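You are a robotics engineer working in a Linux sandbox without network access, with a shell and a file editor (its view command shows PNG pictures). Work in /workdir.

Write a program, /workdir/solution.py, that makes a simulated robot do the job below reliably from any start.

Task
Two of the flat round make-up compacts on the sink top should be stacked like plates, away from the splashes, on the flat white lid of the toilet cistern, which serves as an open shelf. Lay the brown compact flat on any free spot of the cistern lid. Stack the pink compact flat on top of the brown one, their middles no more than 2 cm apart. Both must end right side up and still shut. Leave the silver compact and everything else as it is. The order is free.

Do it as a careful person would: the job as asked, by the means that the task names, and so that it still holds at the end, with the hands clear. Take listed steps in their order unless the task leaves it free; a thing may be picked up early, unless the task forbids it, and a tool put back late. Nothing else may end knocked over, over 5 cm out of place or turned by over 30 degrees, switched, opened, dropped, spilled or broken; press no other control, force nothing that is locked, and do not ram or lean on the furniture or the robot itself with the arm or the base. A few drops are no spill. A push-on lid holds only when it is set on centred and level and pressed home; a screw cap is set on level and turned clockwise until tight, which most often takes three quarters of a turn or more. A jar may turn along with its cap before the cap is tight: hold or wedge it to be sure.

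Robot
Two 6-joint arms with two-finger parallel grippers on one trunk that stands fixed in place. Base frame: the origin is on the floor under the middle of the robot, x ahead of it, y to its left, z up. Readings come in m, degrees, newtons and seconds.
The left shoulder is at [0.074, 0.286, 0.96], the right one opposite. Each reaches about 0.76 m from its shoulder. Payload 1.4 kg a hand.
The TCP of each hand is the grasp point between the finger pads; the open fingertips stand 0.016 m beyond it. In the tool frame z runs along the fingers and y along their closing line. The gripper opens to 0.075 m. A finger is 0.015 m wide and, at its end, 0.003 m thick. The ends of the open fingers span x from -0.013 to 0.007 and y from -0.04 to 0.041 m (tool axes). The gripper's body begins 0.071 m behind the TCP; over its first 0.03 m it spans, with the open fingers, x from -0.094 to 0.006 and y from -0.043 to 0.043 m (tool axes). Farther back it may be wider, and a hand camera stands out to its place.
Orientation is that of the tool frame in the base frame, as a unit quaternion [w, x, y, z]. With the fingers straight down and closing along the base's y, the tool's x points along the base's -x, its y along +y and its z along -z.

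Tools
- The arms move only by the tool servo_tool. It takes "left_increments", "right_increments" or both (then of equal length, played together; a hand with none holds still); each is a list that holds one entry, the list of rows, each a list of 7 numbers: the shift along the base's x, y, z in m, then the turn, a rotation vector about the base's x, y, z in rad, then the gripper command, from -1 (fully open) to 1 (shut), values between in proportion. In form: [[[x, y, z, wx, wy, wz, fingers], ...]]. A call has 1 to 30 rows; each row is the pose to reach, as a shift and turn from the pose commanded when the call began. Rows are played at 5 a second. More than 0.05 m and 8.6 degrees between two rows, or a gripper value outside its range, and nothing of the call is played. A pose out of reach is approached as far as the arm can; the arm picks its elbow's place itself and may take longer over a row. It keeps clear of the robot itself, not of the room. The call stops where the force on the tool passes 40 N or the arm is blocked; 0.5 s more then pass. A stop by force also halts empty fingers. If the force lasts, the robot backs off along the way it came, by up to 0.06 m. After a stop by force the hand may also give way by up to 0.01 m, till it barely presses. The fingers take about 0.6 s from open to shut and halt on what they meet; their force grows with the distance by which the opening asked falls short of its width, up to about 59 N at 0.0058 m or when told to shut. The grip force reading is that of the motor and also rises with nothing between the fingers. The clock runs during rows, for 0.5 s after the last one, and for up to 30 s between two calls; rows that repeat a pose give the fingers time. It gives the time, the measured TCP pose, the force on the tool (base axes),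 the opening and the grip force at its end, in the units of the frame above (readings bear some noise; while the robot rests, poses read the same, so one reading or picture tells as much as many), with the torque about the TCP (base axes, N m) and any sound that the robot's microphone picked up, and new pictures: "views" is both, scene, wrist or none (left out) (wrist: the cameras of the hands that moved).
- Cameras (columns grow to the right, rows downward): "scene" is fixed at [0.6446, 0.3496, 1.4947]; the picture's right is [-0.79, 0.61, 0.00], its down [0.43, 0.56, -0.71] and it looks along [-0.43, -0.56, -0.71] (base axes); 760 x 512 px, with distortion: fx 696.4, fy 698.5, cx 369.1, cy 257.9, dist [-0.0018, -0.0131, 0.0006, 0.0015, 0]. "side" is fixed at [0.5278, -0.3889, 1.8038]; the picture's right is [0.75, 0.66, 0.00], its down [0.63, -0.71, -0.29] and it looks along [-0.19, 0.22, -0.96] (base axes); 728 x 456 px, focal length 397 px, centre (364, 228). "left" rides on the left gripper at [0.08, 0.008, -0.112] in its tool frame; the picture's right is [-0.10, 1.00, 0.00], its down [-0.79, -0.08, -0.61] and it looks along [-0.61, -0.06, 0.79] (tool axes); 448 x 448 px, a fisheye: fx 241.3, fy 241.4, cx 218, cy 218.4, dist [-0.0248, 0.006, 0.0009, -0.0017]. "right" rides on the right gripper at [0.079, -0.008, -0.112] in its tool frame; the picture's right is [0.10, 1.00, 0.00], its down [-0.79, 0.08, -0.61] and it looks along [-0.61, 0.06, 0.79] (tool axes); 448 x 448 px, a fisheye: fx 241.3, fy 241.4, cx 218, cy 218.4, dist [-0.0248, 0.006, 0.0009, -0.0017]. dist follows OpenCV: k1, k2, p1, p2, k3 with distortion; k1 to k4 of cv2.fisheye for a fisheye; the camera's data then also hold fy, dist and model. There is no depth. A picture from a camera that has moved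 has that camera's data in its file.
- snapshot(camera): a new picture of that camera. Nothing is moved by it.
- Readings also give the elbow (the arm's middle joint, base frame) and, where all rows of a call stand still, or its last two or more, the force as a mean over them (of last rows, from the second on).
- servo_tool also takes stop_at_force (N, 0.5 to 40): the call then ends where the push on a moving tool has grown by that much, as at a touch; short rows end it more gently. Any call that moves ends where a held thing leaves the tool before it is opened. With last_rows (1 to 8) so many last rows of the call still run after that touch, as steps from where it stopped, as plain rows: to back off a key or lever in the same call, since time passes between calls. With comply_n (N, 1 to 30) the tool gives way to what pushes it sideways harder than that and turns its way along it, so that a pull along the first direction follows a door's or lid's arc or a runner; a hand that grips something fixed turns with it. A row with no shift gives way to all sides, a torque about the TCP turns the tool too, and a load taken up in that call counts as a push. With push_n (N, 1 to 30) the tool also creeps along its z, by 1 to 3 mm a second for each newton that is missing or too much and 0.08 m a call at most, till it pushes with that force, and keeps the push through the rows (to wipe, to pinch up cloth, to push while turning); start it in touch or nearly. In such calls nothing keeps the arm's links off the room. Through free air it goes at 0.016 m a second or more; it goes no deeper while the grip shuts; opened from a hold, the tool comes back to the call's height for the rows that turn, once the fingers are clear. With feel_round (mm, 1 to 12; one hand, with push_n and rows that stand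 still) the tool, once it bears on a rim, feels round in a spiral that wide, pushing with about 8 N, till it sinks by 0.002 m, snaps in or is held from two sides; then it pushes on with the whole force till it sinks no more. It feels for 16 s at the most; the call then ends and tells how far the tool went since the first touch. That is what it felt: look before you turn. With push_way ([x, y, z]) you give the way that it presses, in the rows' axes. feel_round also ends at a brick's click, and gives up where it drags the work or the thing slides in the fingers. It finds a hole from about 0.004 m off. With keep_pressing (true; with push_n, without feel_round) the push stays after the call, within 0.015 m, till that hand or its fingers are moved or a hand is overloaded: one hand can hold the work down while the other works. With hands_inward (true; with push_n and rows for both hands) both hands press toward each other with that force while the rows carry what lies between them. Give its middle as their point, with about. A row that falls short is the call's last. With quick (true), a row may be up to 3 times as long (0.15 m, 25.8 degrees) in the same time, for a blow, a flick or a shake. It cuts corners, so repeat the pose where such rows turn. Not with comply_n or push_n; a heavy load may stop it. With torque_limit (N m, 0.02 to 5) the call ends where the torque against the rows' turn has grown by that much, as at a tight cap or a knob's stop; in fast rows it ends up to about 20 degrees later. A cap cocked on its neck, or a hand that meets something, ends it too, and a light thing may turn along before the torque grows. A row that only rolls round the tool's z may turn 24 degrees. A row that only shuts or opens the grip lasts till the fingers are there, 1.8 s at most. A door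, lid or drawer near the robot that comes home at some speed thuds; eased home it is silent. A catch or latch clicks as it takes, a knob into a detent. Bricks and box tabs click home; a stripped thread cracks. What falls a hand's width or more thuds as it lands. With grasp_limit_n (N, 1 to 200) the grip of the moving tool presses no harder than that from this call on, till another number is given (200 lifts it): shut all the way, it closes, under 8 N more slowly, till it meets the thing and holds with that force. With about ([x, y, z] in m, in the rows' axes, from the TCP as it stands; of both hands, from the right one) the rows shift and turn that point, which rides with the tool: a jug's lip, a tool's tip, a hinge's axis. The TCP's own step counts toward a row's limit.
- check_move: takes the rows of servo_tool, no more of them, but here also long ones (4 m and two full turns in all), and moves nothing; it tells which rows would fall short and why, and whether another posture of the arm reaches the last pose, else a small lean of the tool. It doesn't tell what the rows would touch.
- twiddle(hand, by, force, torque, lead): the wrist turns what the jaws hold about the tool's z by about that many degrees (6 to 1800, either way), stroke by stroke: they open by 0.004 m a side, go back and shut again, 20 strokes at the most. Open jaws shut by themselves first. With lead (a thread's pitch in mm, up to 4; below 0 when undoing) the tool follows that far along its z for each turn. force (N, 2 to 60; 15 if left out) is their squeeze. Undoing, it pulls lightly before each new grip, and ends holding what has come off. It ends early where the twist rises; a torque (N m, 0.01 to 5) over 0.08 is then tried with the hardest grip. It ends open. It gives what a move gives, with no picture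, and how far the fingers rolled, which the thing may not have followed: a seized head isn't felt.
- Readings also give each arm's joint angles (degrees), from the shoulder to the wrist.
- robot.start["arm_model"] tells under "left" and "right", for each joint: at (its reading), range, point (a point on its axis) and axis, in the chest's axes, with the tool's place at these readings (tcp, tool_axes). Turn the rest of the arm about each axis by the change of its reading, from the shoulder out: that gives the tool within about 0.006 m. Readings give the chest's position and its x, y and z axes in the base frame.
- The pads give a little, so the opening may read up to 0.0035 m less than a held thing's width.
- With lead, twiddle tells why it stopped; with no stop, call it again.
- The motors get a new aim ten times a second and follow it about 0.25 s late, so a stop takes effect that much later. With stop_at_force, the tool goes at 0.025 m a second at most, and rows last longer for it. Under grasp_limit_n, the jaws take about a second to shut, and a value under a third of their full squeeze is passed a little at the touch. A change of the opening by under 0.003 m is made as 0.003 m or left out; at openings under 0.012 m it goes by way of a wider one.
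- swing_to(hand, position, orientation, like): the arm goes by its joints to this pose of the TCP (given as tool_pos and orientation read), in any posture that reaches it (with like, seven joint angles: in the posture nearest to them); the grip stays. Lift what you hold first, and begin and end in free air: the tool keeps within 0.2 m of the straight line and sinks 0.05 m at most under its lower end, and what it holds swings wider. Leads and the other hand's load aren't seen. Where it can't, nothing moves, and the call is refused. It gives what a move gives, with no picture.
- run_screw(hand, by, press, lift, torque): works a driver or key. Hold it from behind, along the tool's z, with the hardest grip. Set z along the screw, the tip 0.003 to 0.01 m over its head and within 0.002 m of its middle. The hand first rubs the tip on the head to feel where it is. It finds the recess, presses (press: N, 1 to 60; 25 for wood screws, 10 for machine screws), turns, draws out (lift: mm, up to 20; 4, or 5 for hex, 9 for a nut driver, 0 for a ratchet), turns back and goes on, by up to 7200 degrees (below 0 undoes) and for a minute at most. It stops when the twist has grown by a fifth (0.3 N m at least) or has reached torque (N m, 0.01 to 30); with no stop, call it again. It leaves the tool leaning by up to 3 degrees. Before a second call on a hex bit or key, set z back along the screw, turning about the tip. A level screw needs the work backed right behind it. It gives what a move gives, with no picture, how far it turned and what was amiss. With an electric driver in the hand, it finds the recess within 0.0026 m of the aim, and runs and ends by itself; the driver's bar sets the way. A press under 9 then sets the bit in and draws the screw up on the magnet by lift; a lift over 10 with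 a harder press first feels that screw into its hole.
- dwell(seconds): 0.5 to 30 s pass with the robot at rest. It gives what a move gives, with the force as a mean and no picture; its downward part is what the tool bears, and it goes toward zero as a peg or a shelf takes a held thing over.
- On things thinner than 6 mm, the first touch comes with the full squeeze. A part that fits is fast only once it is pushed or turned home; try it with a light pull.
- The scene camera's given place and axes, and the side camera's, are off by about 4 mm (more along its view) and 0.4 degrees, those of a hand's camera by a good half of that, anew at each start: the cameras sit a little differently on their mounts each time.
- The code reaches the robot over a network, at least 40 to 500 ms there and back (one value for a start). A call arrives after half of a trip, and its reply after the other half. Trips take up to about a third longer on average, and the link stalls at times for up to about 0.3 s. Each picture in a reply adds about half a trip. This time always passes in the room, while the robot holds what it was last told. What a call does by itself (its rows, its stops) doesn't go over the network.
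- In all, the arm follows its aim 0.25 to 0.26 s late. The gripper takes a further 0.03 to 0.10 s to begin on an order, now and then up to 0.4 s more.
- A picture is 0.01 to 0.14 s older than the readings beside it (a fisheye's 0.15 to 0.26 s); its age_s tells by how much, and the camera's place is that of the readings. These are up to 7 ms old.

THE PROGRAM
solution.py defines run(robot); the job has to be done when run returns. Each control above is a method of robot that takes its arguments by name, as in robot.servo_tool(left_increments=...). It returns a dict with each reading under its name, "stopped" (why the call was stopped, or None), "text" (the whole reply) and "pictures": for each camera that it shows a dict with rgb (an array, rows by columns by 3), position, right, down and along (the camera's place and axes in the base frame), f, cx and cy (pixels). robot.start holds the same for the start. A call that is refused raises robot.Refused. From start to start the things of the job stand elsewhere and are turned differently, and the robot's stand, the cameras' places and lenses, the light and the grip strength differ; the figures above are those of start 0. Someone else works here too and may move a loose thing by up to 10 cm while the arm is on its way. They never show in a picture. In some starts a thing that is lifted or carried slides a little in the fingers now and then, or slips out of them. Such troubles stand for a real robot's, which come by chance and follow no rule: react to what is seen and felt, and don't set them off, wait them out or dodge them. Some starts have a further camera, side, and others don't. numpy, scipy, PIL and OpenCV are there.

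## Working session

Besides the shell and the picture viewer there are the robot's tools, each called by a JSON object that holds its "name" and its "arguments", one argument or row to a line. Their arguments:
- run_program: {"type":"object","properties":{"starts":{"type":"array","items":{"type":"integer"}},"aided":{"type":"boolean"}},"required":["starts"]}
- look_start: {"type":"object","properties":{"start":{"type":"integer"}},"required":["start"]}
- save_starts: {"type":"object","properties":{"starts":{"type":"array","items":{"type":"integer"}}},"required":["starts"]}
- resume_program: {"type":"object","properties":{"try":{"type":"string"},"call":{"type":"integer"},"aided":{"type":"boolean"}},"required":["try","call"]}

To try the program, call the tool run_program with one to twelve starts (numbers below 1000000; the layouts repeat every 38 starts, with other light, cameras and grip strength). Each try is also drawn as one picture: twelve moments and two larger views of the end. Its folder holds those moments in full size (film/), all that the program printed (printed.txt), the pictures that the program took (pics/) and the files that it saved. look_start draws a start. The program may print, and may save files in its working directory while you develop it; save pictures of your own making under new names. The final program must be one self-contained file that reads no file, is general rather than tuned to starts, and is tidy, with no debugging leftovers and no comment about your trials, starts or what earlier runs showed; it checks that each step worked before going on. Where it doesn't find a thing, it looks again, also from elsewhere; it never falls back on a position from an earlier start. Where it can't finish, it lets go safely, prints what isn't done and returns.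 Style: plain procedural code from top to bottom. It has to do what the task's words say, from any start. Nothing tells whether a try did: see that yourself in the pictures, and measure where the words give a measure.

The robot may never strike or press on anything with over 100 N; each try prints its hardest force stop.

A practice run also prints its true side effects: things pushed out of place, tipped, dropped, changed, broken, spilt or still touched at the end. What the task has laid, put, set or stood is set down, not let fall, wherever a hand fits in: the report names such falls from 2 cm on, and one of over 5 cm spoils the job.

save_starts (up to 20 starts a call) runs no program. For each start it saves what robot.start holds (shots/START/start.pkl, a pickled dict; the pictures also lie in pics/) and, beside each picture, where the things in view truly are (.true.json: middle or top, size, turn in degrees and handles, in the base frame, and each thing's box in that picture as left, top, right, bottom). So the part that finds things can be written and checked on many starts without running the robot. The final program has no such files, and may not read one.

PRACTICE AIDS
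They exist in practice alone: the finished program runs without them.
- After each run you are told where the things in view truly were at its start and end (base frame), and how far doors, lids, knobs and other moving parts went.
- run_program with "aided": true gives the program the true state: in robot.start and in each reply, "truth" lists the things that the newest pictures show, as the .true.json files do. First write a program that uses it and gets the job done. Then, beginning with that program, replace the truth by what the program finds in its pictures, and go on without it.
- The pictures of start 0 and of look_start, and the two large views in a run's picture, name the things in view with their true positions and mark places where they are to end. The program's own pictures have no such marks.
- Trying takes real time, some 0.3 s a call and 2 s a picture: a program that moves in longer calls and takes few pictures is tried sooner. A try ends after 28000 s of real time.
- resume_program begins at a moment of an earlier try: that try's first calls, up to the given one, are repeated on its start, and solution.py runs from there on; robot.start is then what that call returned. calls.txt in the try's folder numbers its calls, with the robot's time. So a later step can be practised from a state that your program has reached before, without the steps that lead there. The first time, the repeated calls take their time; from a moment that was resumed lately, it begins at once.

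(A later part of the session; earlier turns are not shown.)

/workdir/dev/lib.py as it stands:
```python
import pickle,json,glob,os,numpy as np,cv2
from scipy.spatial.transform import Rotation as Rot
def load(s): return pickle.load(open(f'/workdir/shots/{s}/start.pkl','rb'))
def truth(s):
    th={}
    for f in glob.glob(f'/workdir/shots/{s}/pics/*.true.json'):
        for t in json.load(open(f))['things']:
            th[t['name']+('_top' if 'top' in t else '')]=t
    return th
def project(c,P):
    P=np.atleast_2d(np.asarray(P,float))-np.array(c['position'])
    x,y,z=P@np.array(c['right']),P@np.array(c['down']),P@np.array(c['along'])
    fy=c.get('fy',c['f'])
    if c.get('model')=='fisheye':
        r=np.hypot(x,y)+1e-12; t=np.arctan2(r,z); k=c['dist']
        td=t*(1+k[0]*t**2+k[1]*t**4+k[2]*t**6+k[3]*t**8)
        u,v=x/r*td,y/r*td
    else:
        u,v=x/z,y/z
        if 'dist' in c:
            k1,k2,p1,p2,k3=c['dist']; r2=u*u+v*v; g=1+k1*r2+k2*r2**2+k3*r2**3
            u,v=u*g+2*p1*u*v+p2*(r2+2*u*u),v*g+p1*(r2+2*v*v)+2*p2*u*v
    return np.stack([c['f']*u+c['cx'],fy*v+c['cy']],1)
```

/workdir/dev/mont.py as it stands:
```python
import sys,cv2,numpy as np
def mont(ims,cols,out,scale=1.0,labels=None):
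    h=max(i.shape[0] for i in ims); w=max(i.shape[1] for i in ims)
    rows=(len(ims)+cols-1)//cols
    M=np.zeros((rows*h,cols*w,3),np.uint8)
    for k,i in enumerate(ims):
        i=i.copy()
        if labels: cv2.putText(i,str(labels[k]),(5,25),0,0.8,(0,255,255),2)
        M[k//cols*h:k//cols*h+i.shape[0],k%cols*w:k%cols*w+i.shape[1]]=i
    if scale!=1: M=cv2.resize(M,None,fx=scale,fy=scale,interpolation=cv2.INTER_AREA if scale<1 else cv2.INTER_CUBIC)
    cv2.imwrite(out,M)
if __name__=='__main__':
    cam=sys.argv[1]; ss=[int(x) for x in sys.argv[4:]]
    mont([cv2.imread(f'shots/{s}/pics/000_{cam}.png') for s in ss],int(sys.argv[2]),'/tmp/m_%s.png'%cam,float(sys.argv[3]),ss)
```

{"name": "run_program", "arguments": {
  "starts": [2,4],
  "aided": true
}}

```text
start 2: the program ran to its end; ended at 26 s after 14 calls; force stops 0; side effects: none; picture: runs/004_start2/film.png
truly, at the start (base frame, m): bronzer compact middle [0.444, -0.033, 0.849], turned 95.0 degrees; cistern lid top [0.424, -0.401, 0.745], turned -94.0 degrees; blush compact middle [0.651, -0.035, 0.849], turned -81.0 degrees; shower curtain middle [0.322, 0.651, 1.049], its own corners [[0.019, 0.652, 0.171], [0.655, 0.637, 0.171], [0.63, 0.677, 1.93], [0.05, 0.717, 1.93]], 3% lying open; eye shadow compact lid middle [0.497, 0.51, 0.859], turned to -0.0 degrees (shut 0.0, open 115.0); air freshener can button middle [0.403, -0.507, 0.968], slid to -0.0 (shut 0.0, open 0.004); eye shadow compact middle [0.497, 0.51, 0.849], turned -90.0 degrees; bronzer compact lid middle [0.444, -0.033, 0.859], turned to -0.0 degrees (shut 0.0, open 115.0); air freshener can middle [0.403, -0.507, 0.853], turned -135.0 degrees; flush lever middle [0.337, -0.235, 0.671], turned to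 -0.0 degrees (shut 0.0, open 28.0); cistern lid middle [0.424, -0.401, 0.725], turned -94.0 degrees; wipes canister lid middle [0.382, -0.592, 0.953], turned to -0.0 degrees (shut 0.0, open 120.0); wipes canister middle [0.387, -0.592, 0.846], turned -120.0 degrees; shower liner middle [0.287, 0.774, 1.089], its own corners [[-0.059, 0.784, 0.252], [0.573, 0.82, 0.25], [0.6, 0.777, 1.93], [-0.02, 0.733, 1.93]], 4% lying open; toilet lid middle [0.288, -0.403, 0.627], turned to 97.5 degrees (shut 0.0, open 98.0); toilet seat middle [0.269, -0.402, 0.626], turned to 97.0 degrees (shut 0.0, open 97.0)
truly, at the end (base frame, m): bronzer compact middle [0.444, -0.033, 0.849], turned 95.0 degrees; cistern lid top [0.424, -0.401, 0.745], turned -94.0 degrees; blush compact middle [0.655, -0.037, 0.849], turned -78.0 degrees; cistern lid middle [0.424, -0.401, 0.725], turned -94.0 degrees; flush lever middle [0.337, -0.235, 0.671], turned to -0.0 degrees (shut 0.0, open 28.0); air freshener can middle [0.403, -0.507, 0.853], turned -135.0 degrees; bronzer compact lid middle [0.444, -0.033, 0.859], turned to -0.0 degrees (shut 0.0, open 115.0); air freshener can button middle [0.403, -0.507, 0.968], slid to -0.0 (shut 0.0, open 0.004); toilet lid middle [0.288, -0.403, 0.627], turned to 97.5 degrees (shut 0.0, open 98.0); toilet seat middle [0.269, -0.402, 0.626], turned to 97.0 degrees (shut 0.0, open 97.0); wipes canister middle [0.387, -0.592, 0.846], turned -120.0 degrees; blush compact lid middle [0.655, -0.037, 0.859], turned to -0.0 degrees (shut 0.0, open 115.0); wipes canister lid middle [0.382, -0.592, 0.953], turned to -0.0 degrees (shut 0.0, open 120.0); eye shadow compact lid middle [0.497, 0.51, 0.859], turned to -0.0 degrees (shut 0.0, open 115.0); shower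 curtain middle [0.322, 0.651, 1.049], its own corners [[0.019, 0.652, 0.171], [0.655, 0.637, 0.171], [0.63, 0.677, 1.93], [0.05, 0.717, 1.93]], 3% lying open; eye shadow compact middle [0.497, 0.51, 0.849], turned -90.0 degrees
truly, parts that move: eye shadow compact lid turns from 0 (shut) to 115 (open) degrees: -0 at the start, -0 to -0 on the way, -0 at the end; air freshener can button slides from 0 (shut) to 4 (open) mm: -0 at the start, -0 to -0 on the way, -0 at the end; bronzer compact lid turns from 0 (shut) to 115 (open) degrees: -0 at the start, -0 to -0 on the way, -0 at the end; flush lever turns from 0 (shut) to 28 (open) degrees: -0 at the start, -0 to -0 on the way, -0 at the end; wipes canister lid turns from 0 (shut) to 120 (open) degrees: -0 at the start, -0 to -0 on the way, -0 at the end; toilet lid turns from 0 (shut) to 98 (open) degrees: 97.5 at the start, 97.5 to 97.5 on the way, 97.5 at the end; toilet seat turns from 0 (shut) to 97 (open) degrees: 97 at the start, 97 to 97 on the way, 97 at the end; blush compact lid turns from 0 (shut) to 115 (open) degrees: -0 at the start, -0 to -0 on the way, -0 at the end
0.6118 -0.0538  0.9226] tilt 38.40 yaw 23.90 roll -0.14 F [-8.5, -4.0, -2.5] w 0.0749 0.1 stop None
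p low t 12.8 p [ 0.6287 -0.0425  0.8988] tilt 38.44 yaw 24.47 roll 0.40 F [-8.9, -3.5, -1.2] w 0.0456 0.6 stop None
touch t 13.8 p [ 0.6293 -0.0411  0.897 ] tilt 38.57 yaw 24.50 roll 0.48 F [10.7, 4.9, 1.3] w 0.0308 0.3 stop stopped in row 2 (right hand): the force on the tool changed by as much as was asked; the commanded pose now lies on the row's line, as far along as the tool got
t: 13.8
left_tool_pos: [0.2727, 0.3007, 1.0303]
left_orientation: [-0.001, 0.0, 1.0, 0.001]
left_contact_force: [-0.4, 0.5, -0.8]
left_moment: [0.04, -0.05, -0.01]
left_width: 0.0749
left_finger_force: 0.0
left_joint angles: [-0.1, -2.3, 0.0, 95.4, 87.0, 90.1, 0.0]
left_elbow: [0.0692, 0.3, 1.224]
right_tool_pos: [0.6293, -0.0411, 0.897]
right_orientation: [0.322, -0.199, 0.923, 0.074]
right_contact_force: [10.7, 4.9, 1.3]
right_moment: [-0.09, 0.12, 0.01]
right_width: 0.0308
right_finger_force: 0.3
right_joint angles: [24.3, 66.3, 0.0, 26.9, 48.2, 89.5, 0.2]
right_elbow: [0.2991, -0.1921, 1.0661]
right joints allow a turn about the tool's z of: [120.0, -120.0]
chest position: [-0.0, -0.0001, 0.96]
chest axes: [[1.0, 0.0, 0.0], [0.0, 1.0, 0.0], [0.0, 0.0, 1.0]]
stopped in row 2 (right hand): the force on the tool changed by as much as was asked; the commanded pose now lies on the row's l
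drag t 16.1 p [ 0.5913 -0.0436  0.8708] tilt 38.24 yaw 24.49 roll 0.18 F [9.2, 4.2, 1.2] w 0.0 36.5 stop None
{'name': 'blush compact', 'centre': [0.655, -0.037, 0.849], 'size': [0.07, 0.07, 0.011], 'yaw': -78.0, 'tilt': 0, 'foot_top_z': [0.844, 0.855]}
drag t 18.3 p [ 0.5753 -0.039   0.8755] tilt 44.89 yaw 23.73 roll -0.31 F [7.7, 1.2, 3.5] w 0.0 35.9 stop None
{'name': 'blush compact', 'centre': [0.655, -0.037, 0.849], 'size': [0.07, 0.07, 0.011], 'yaw': -78.0, 'tilt': 0, 'foot_top_z': [0.844, 0.855]}
up t 19.3 p [ 0.547  -0.0469  0.8951] tilt 36.95 yaw 24.24 roll -0.68 F [-0.3, -0.3, -2.8] w 0.0 36.4 stop None
{'name': 'blush compact', 'centre': [0.655, -0.037, 0.849], 'size': [0.07, 0.07, 0.011], 'yaw': -78.0, 'tilt': 0, 'foot_top_z': [0.844, 0.855]}
up2 t 20.5 p [ 0.5012 -0.0427  0.9666] tilt 38.24 yaw 24.74 roll 0.48 F [6.6, 3.4, 0.3] w 0.0749 0.1 stop None
lid high t 23.5 p [ 0.424  -0.27    0.9655] tilt 24.99 yaw -29.57 roll -0.09 F [3.2, 0.0, 0.5] w 0.0749 0.1 stop None
lid low t 25.5 p [ 0.4248 -0.2697  0.8339] tilt 25.66 yaw -30.27 roll 0.73 F [-0.5, -0.6, 1.2] w 0.0749 0.1 stop None

start 4: the program ran to its end; ended at 34 s after 16 calls; force stops 0; side effects: none; picture: runs/004_start4/film.png
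truly, at the start (base frame, m): bronzer compact middle [0.48, 0.026, 0.849], turned -65.0 degrees; cistern lid top [0.474, -0.351, 0.745], turned -94.0 degrees; blush compact middle [0.703, 0.053, 0.849], turned -6.0 degrees; shower curtain middle [0.372, 0.701, 1.049], its own corners [[0.069, 0.702, 0.171], [0.705, 0.687, 0.171], [0.68, 0.727, 1.93], [0.1, 0.767, 1.93]], 3% lying open; bronzer compact lid middle [0.48, 0.026, 0.859], turned to -0.0 degrees (shut 0.0, open 115.0); air freshener can button middle [0.453, -0.457, 0.968], slid to -0.0 (shut 0.0, open 0.004); flush lever middle [0.387, -0.185, 0.671], turned to -0.0 degrees (shut 0.0, open 28.0); air freshener can middle [0.453, -0.457, 0.853], turned -135.0 degrees; cistern lid middle [0.474, -0.351, 0.725], turned -94.0 degrees; eye shadow compact lid middle [0.635, 0.56, 0.859], turned to -0.0 degrees (shut 0.0, open 115.0); shower liner middle [0.337, 0.824, 1.089], its own corners [[-0.009, 0.834, 0.252], [0.623, 0.87, 0.25], [0.65, 0.827, 1.93], [0.03, 0.783, 1.93]], 4% lying open; eye shadow compact middle [0.635, 0.56, 0.849], turned -90.0 degrees; wipes canister lid middle [0.432, -0.542, 0.953], turned to -0.0 degrees (shut 0.0, open 120.0); toilet seat middle [0.319, -0.352, 0.626], turned to 97.0 degrees (shut 0.0, open 97.0); toilet lid middle [0.338, -0.353, 0.627], turned to 97.5 degrees (shut 0.0, open 98.0); wipes canister middle [0.437, -0.542, 0.846], turned -120.0 degrees
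truly, at the end (base frame, m): bronzer compact middle [0.48, 0.026, 0.849], turned -65.0 degrees; cistern lid top [0.474, -0.351, 0.745], turned -94.0 degrees; blush compact middle [0.703, 0.053, 0.849], turned -6.0 degrees; cistern lid middle [0.474, -0.351, 0.725], turned -94.0 degrees; flush lever middle [0.387, -0.185, 0.671], turned to -0.0 degrees (shut 0.0, open 28.0); air freshener can middle [0.453, -0.457, 0.853], turned -135.0 degrees; bronzer compact lid middle [0.48, 0.026, 0.859], turned to -0.0 degrees (shut 0.0, open 115.0); air freshener can button middle [0.453, -0.457, 0.968], slid to -0.0 (shut 0.0, open 0.004); toilet lid middle [0.338, -0.353, 0.627], turned to 97.5 degrees (shut 0.0, open 98.0); toilet seat middle [0.319, -0.352, 0.626], turned to 97.0 degrees (shut 0.0, open 97.0); wipes canister middle [0.437, -0.542, 0.846], turned -120.0 degrees; wipes canister lid middle [0.432, -0.542, 0.953], turned to -0.0 degrees (shut 0.0, open 120.0); blush compact lid middle [0.703, 0.052, 0.859], turned to -0.0 degrees (shut 0.0, open 115.0); shower curtain middle [0.372, 0.701, 1.049], its own corners [[0.069, 0.702, 0.171], [0.705, 0.687, 0.171], [0.68, 0.727, 1.93], [0.1, 0.767, 1.93]], 3% lying open; travel spray middle [0.775, 0.072, 0.876], turned -94.0 degrees; small hairbrush middle [0.779, 0.067, 0.901], turned -97.0 degrees
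truly, parts that move: bronzer compact lid turns from 0 (shut) to 115 (open) degrees: -0 at the start, -0 to -0 on the way, -0 at the end; air freshener can button slides from 0 (shut) to 4 (open) mm: -0 at the start, -0 to -0 on the way, -0 at the end; flush lever turns from 0 (shut) to 28 (open) degrees: -0 at the start, -0 to -0 on the way, -0 at the end; eye shadow compact lid turns from 0 (shut) to 115 (open) degrees: -0 at the start, -0 to -0 on the way, -0 at the end; wipes canister lid turns from 0 (shut) to 120 (open) degrees: -0 at the start, -0 to -0 on the way, -0 at the end; toilet seat turns from 0 (shut) to 97 (open) degrees: 97 at the start, 97 to 97 on the way, 97 at the end; toilet lid turns from 0 (shut) to 98 (open) degrees: 97.5 at the start, 97.5 to 97.5 on the way, 97.5 at the end; blush compact lid turns from 0 (shut) to 115 (open) degrees: -0 at the start, -0 to -0 on the way, -0 at the end
p None
p low t 17.9 p [0.6815 0.0596 0.8973] tilt 49.22 yaw -21.56 roll -0.01 F [-8.8, 4.2, -1.5] w 0.042 0.1 stop None
touch t 18.8 p [0.6821 0.0608 0.8976] tilt 49.21 yaw -21.41 roll 0.04 F [-6.9, 3.4, -1.1] w 0.027 0.1 stop stopped in row 1 (left hand): the force on the tool changed by as much as was asked; the commanded pose now lies on the row's line, as far along as the tool got
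t: 18.8
left_tool_pos: [0.6821, 0.0608, 0.8976]
left_orientation: [0.409, 0.169, 0.893, -0.077]
left_contact_force: [-6.9, 3.4, -1.1]
left_moment: [-0.07, -0.06, 0.06]
left_width: 0.027
left_finger_force: 0.1
left_joint angles: [21.0, 66.7, 0.0, 31.8, 32.3, 89.7, -0.3]
left_elbow: [0.305, 0.206, 1.0651]
right_tool_pos: [0.2983, -0.2473, 1.0135]
right_orientation: [0.143, -0.006, 0.99, 0.004]
right_contact_force: [-0.1, -0.6, 0.7]
right_moment: [0.02, 0.0, 0.0]
right_width: 0.075
right_finger_force: 0.0
right_joint angles: [12.4, -11.0, 0.0, 106.3, 68.7, 92.8, 11.3]
right_elbow: [0.03, -0.307, 1.2191]
left joints allow a turn about the tool's z of: [120.0, -120.0]
chest position: [0.0001, -0.0001, 0.9601]
chest axes: [[1.0, 0.0, 0.0], [0.0, 1.0, 0.0], [0.0, 0.0, 1.0]]
stopped in row 1 (left hand): the force on the tool changed by as much as was asked; the commanded pose now lies on the ro
drag t 21.1 p [0.6425 0.062  0.868 ] tilt 48.43 yaw -21.46 roll 0.05 F [13.8, -4.7, -0.1] w 0.0 0.1 stop None
{'name': 'blush compact', 'centre': [0.703, 0.053, 0.849], 'size': [0.07, 0.07, 0.011], 'yaw': -6.0, 'tilt': 0, 'foot_top_z': [0.844, 0.855]}
drag t 23.4 p [0.6073 0.0612 0.8515] tilt 49.93 yaw -21.30 roll 0.13 F [8.2, -2.7, -0.5] w 0.0 0.1 stop None
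{'name': 'blush compact', 'centre': [0.703, 0.053, 0.849], 'size': [0.07, 0.07, 0.011], 'yaw': -6.0, 'tilt': 0, 'foot_top_z': [0.844, 0.855]}
up t 24.7 p [0.601  0.0625 0.901 ] tilt 48.41 yaw -21.42 roll 0.15 F [-4.9, 3.7, -3.0] w 0.0 0.0 stop None
{'name': 'blush compact', 'centre': [0.703, 0.053, 0.849], 'size': [0.07, 0.07, 0.011], 'yaw': -6.0, 'tilt': 0, 'foot_top_z': [0.844, 0.855]}
up2 t 26.1 p [0.5546 0.0596 0.969 ] tilt 49.29 yaw -21.88 roll -0.12 F [8.1, -3.4, 0.1] w 0.0746 0.1 stop None
left away t 29.3 p [0.2721 0.3014 1.0322] tilt 5.96 yaw 0.37 roll 0.55 F [1.4, -1.1, -0.6] w 0.0746 0.1 stop None
lid high t 31.7 p [ 0.4725 -0.2232  0.9668] tilt 24.88 yaw -29.83 roll 0.42 F [-2.8, -1.5, -0.9] w 0.075 0.0 stop None
lid low t 33.8 p [ 0.4771 -0.2185  0.8294] tilt 25.39 yaw -29.99 roll 0.35 F [0.6, 0.4, 1.7] w 0.075 0.0 stop None
```

```bash
cd /workdir; python3 - <<'E'
import sys; sys.path.insert(0,'dev')
from mont import mont
import glob,cv2,pickle
ims=[];lab=[]
for run in('004_start2','004_start4'):
    L=pickle.load(open(f'runs/{run}/log.pkl','rb'))
    for tag,r in L[1:]:
        for h in('left','right'):
            if h in r['pictures'] and tag not in('b high','lid high','up','touch'): ims.append(r['pictures'][h]['rgb'][:330,40:400,::-1]); lab.append(tag)
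mont(ims,5,'/tmp/a.png',1,lab)
E
head -8 runs/004_start2/printed.txt | cut -c1-200
```

```text
left away t 1.4 p [0.2728 0.3007 1.0306] tilt -0.11 yaw -0.00 roll 0.11 F [3.6, 1.8, 2.0] w 0.0749 0.1 stop None
b high t 3.9 p [ 0.4254 -0.0462  0.985 ] tilt 20.11 yaw 34.56 roll 0.26 F [-3.0, -2.4, -1.2] w 0.0749 0.0 stop None
b mid t 5.5 p [ 0.428  -0.0439  0.91  ] tilt 20.22 yaw 34.91 roll 0.17 F [2.8, 1.6, 2.0] w 0.0749 0.1 stop None
b up t 6.9 p [ 0.4241 -0.0479  0.977 ] tilt 19.41 yaw 34.94 roll -0.08 F [2.9, 0.9, -0.6] w 0.0749 0.0 stop None
p high t 9.1 p [ 0.5721 -0.0676  1.0044] tilt 39.74 yaw 24.28 roll -0.43 F [-6.3, -3.0, -3.1] w 0.0749 0.0 stop None
p mid t 10.7 p [ 0.6118 -0.0538  0.9226] tilt 38.40 yaw 23.90 roll -0.14 F [-8.5, -4.0, -2.5] w 0.0749 0.1 stop None
p low t 12.8 p [ 0.6287 -0.0425  0.8988] tilt 38.44 yaw 24.47 roll 0.40 F [-8.9, -3.5, -1.2] w 0.0456 0.6 stop None
touch t 13.8 p [ 0.6293 -0.0411  0.897 ] tilt 38.57 yaw 24.50 roll 0.48 F [10.7, 4.9, 1.3] w 0.0308 0.3 stop stopped in row 2 (right hand): the force on the tool changed by as much as was asked; the c
```

View /tmp/a.png

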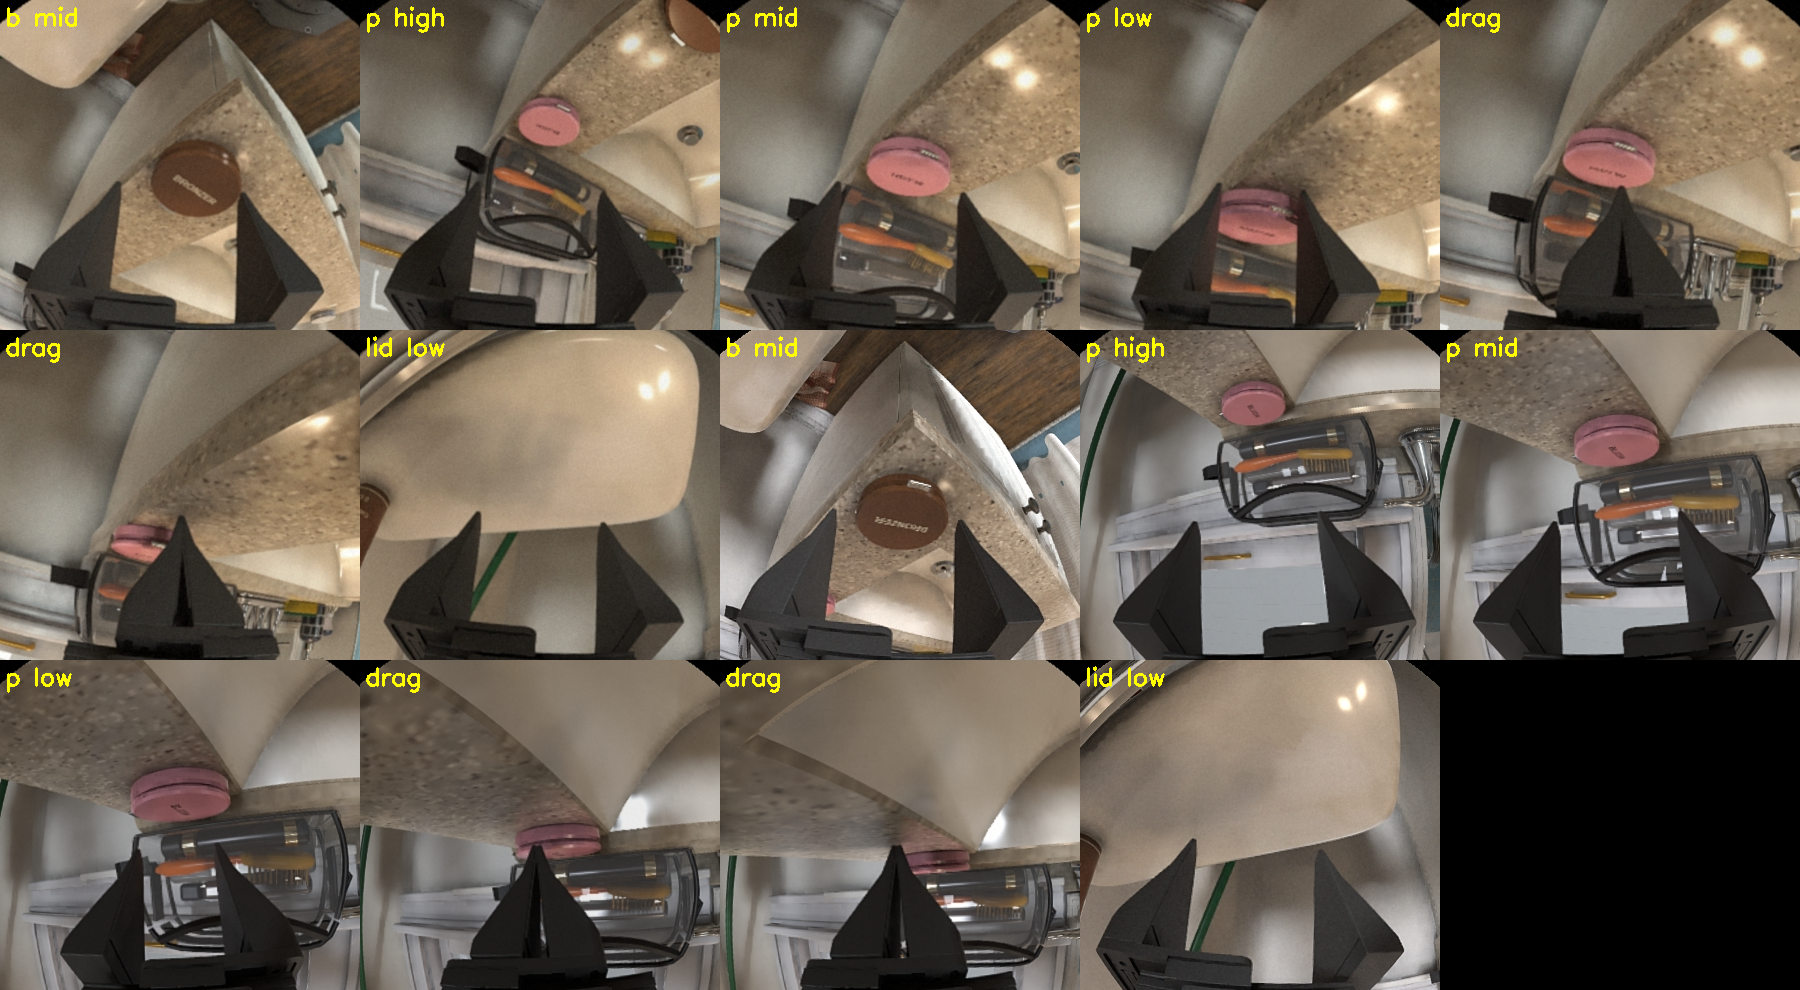

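```bash
cd /workdir
python3 - <<'E'
import sys; sys.path.insert(0,'dev')
from mont import mont
import glob,cv2,pickle
ims=[];lab=[]
for run,tag,n,h,u,v in(('004_start4','p low',0,'left',220,133),('004_start4','drag',0,'left',238,180),('004_start2','drag',0,'right',210,158),('004_start2','b mid',0,'right',236,178),('004_start4','b mid',0,'right',222,182),('004_start4','p mid',0,'left',216,110)):
    L=pickle.load(open(f'runs/{run}/log.pkl','rb'))
    r=[r for t,r in L if t==tag][n]
    ims.append(cv2.resize(r['pictures'][h]['rgb'][v-50:v+50,u-60:u+60,::-1][::-1,::-1],None,fx=5,fy=5,interpolation=cv2.INTER_CUBIC))
mont(ims,3,'/tmp/a.png',1)
E
```

```text
(no output)
```

View /tmp/a.png

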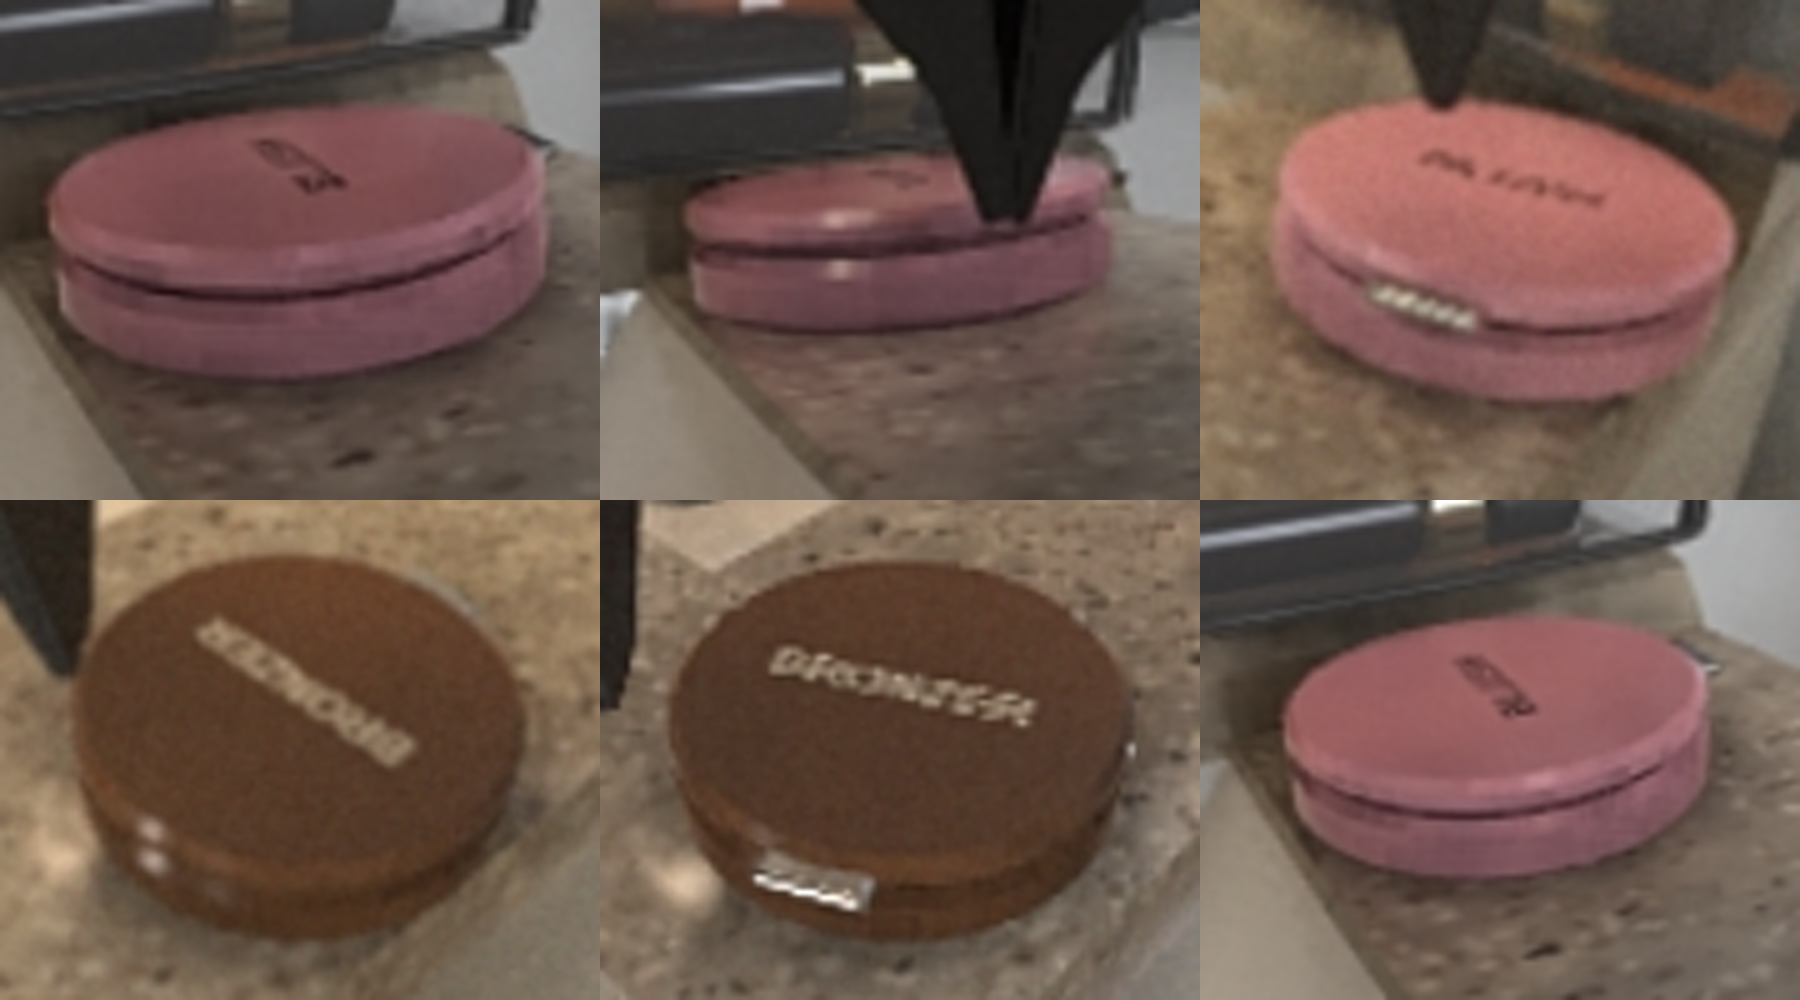

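```bash
cd /workdir; cat > dev/t4.py <<'E'
import sys; sys.path.insert(0,'dev')
from lib import *
from mont import mont
ims=[]
for s in range(38):
    th=truth(s); d=load(s); row=[]
    for n in('bronzer','blush'):
        q=np.array(th[n+' compact']['centre'])
        for cn in('scene','side','left'):
            cam=d['pictures'].get(cn)
            g=np.arange(.06,-.06,-.00135); X,Y=np.meshgrid(g,g,indexing='ij')
            uv=project(cam,np.stack([X.ravel()+q[0],Y.ravel()+q[1],np.full(X.size,.861)],1)).astype(np.float32).reshape(*X.shape,2)
            row.append(cv2.remap(cam['rgb'],uv[...,0],uv[...,1],cv2.INTER_LINEAR)[...,::-1])
    im=np.hstack(row).copy(); cv2.putText(im,str(s),(2,14),0,.5,(0,255,255),1); ims.append(im)
mont(ims,3,'/tmp/a.png')
E
python3 dev/t4.py
```

```text
(no output)
```

View /tmp/a.png

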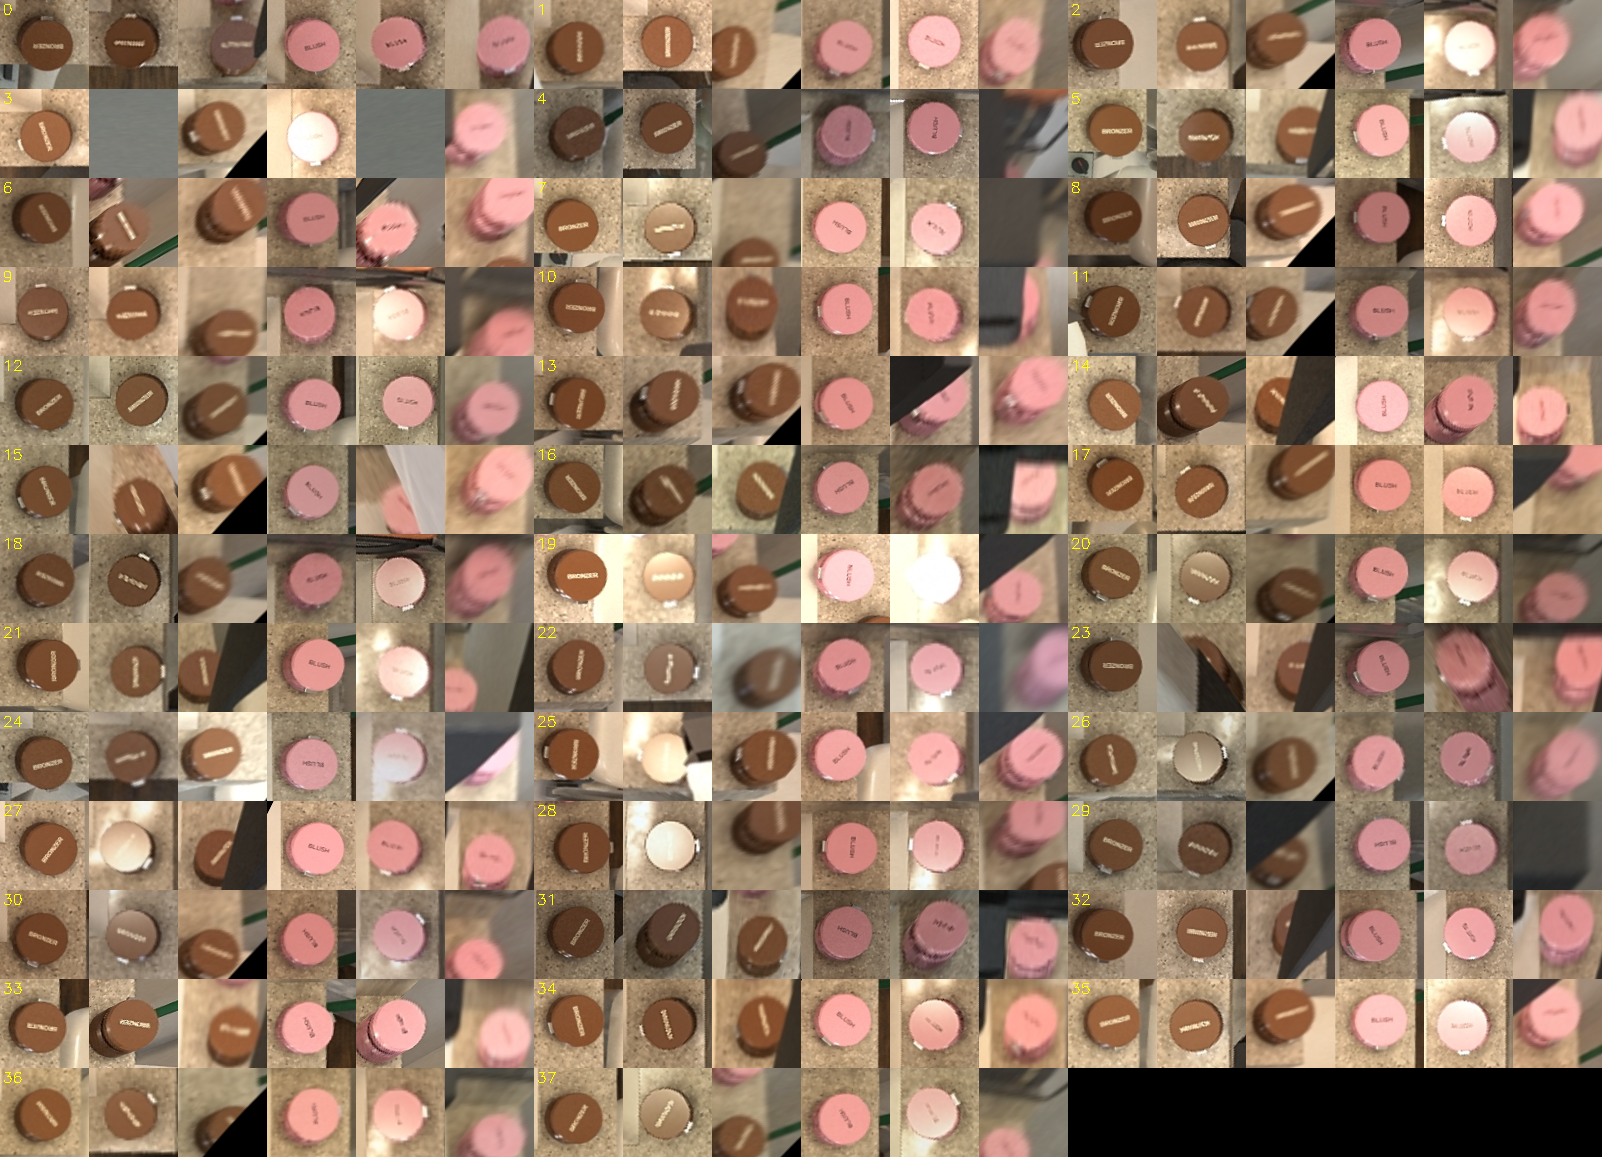

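{"name": "save_starts", "arguments": {
  "starts": [38,39,40,41,42,43,44,45,46,47,48,49,50,51,52,53,54,55,56,57]
}}

```text
shots/38: start.pkl, pics/000_scene.true.json, pics/000_right.true.json, pics/000_left.true.json, pics/000_side.true.json
shots/39: start.pkl, pics/000_scene.true.json, pics/000_right.true.json, pics/000_left.true.json, pics/000_side.true.json
shots/40: start.pkl, pics/000_scene.true.json, pics/000_right.true.json, pics/000_left.true.json, pics/000_side.true.json
shots/41: start.pkl, pics/000_scene.true.json, pics/000_right.true.json, pics/000_left.true.json, pics/000_side.true.json
shots/42: start.pkl, pics/000_scene.true.json, pics/000_right.true.json, pics/000_left.true.json, pics/000_side.true.json
shots/43: start.pkl, pics/000_scene.true.json, pics/000_right.true.json, pics/000_left.true.json, pics/000_side.true.json
shots/44: start.pkl, pics/000_scene.true.json, pics/000_right.true.json, pics/000_left.true.json, pics/000_side.true.json
shots/45: start.pkl, pics/000_scene.true.json, pics/000_right.true.json, pics/000_left.true.json, pics/000_side.true.json
shots/46: start.pkl, pics/000_scene.true.json, pics/000_right.true.json, pics/000_left.true.json, pics/000_side.true.json
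shots/47: start.pkl, pics/000_scene.true.json, pics/000_right.true.json, pics/000_left.true.json, pics/000_side.true.json
shots/48: start.pkl, pics/000_scene.true.json, pics/000_right.true.json, pics/000_left.true.json, pics/000_side.true.json
shots/49: start.pkl, pics/000_scene.true.json, pics/000_right.true.json, pics/000_left.true.json, pics/000_side.true.json
shots/50: start.pkl, pics/000_scene.true.json, pics/000_right.true.json, pics/000_left.true.json, pics/000_side.true.json
shots/51: start.pkl, pics/000_scene.true.json, pics/000_right.true.json, pics/000_left.true.json, pics/000_side.true.json
shots/52: start.pkl, pics/000_scene.true.json, pics/000_right.true.json, pics/000_left.true.json, pics/000_side.true.json
shots/53: start.pkl, pics/000_scene.true.json, pics/000_right.true.json, pics/000_left.true.json, pics/000_side.true.json
shots/54: start.pkl, pics/000_scene.true.json, pics/000_right.true.json, pics/000_left.true.json, pics/000_side.true.json
shots/55: start.pkl, pics/000_scene.true.json, pics/000_right.true.json, pics/000_left.true.json, pics/000_side.true.json
shots/56: start.pkl, pics/000_scene.true.json, pics/000_right.true.json, pics/000_left.true.json, pics/000_side.true.json
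shots/57: start.pkl, pics/000_scene.true.json, pics/000_right.true.json, pics/000_left.true.json, pics/000_side.true.json
```

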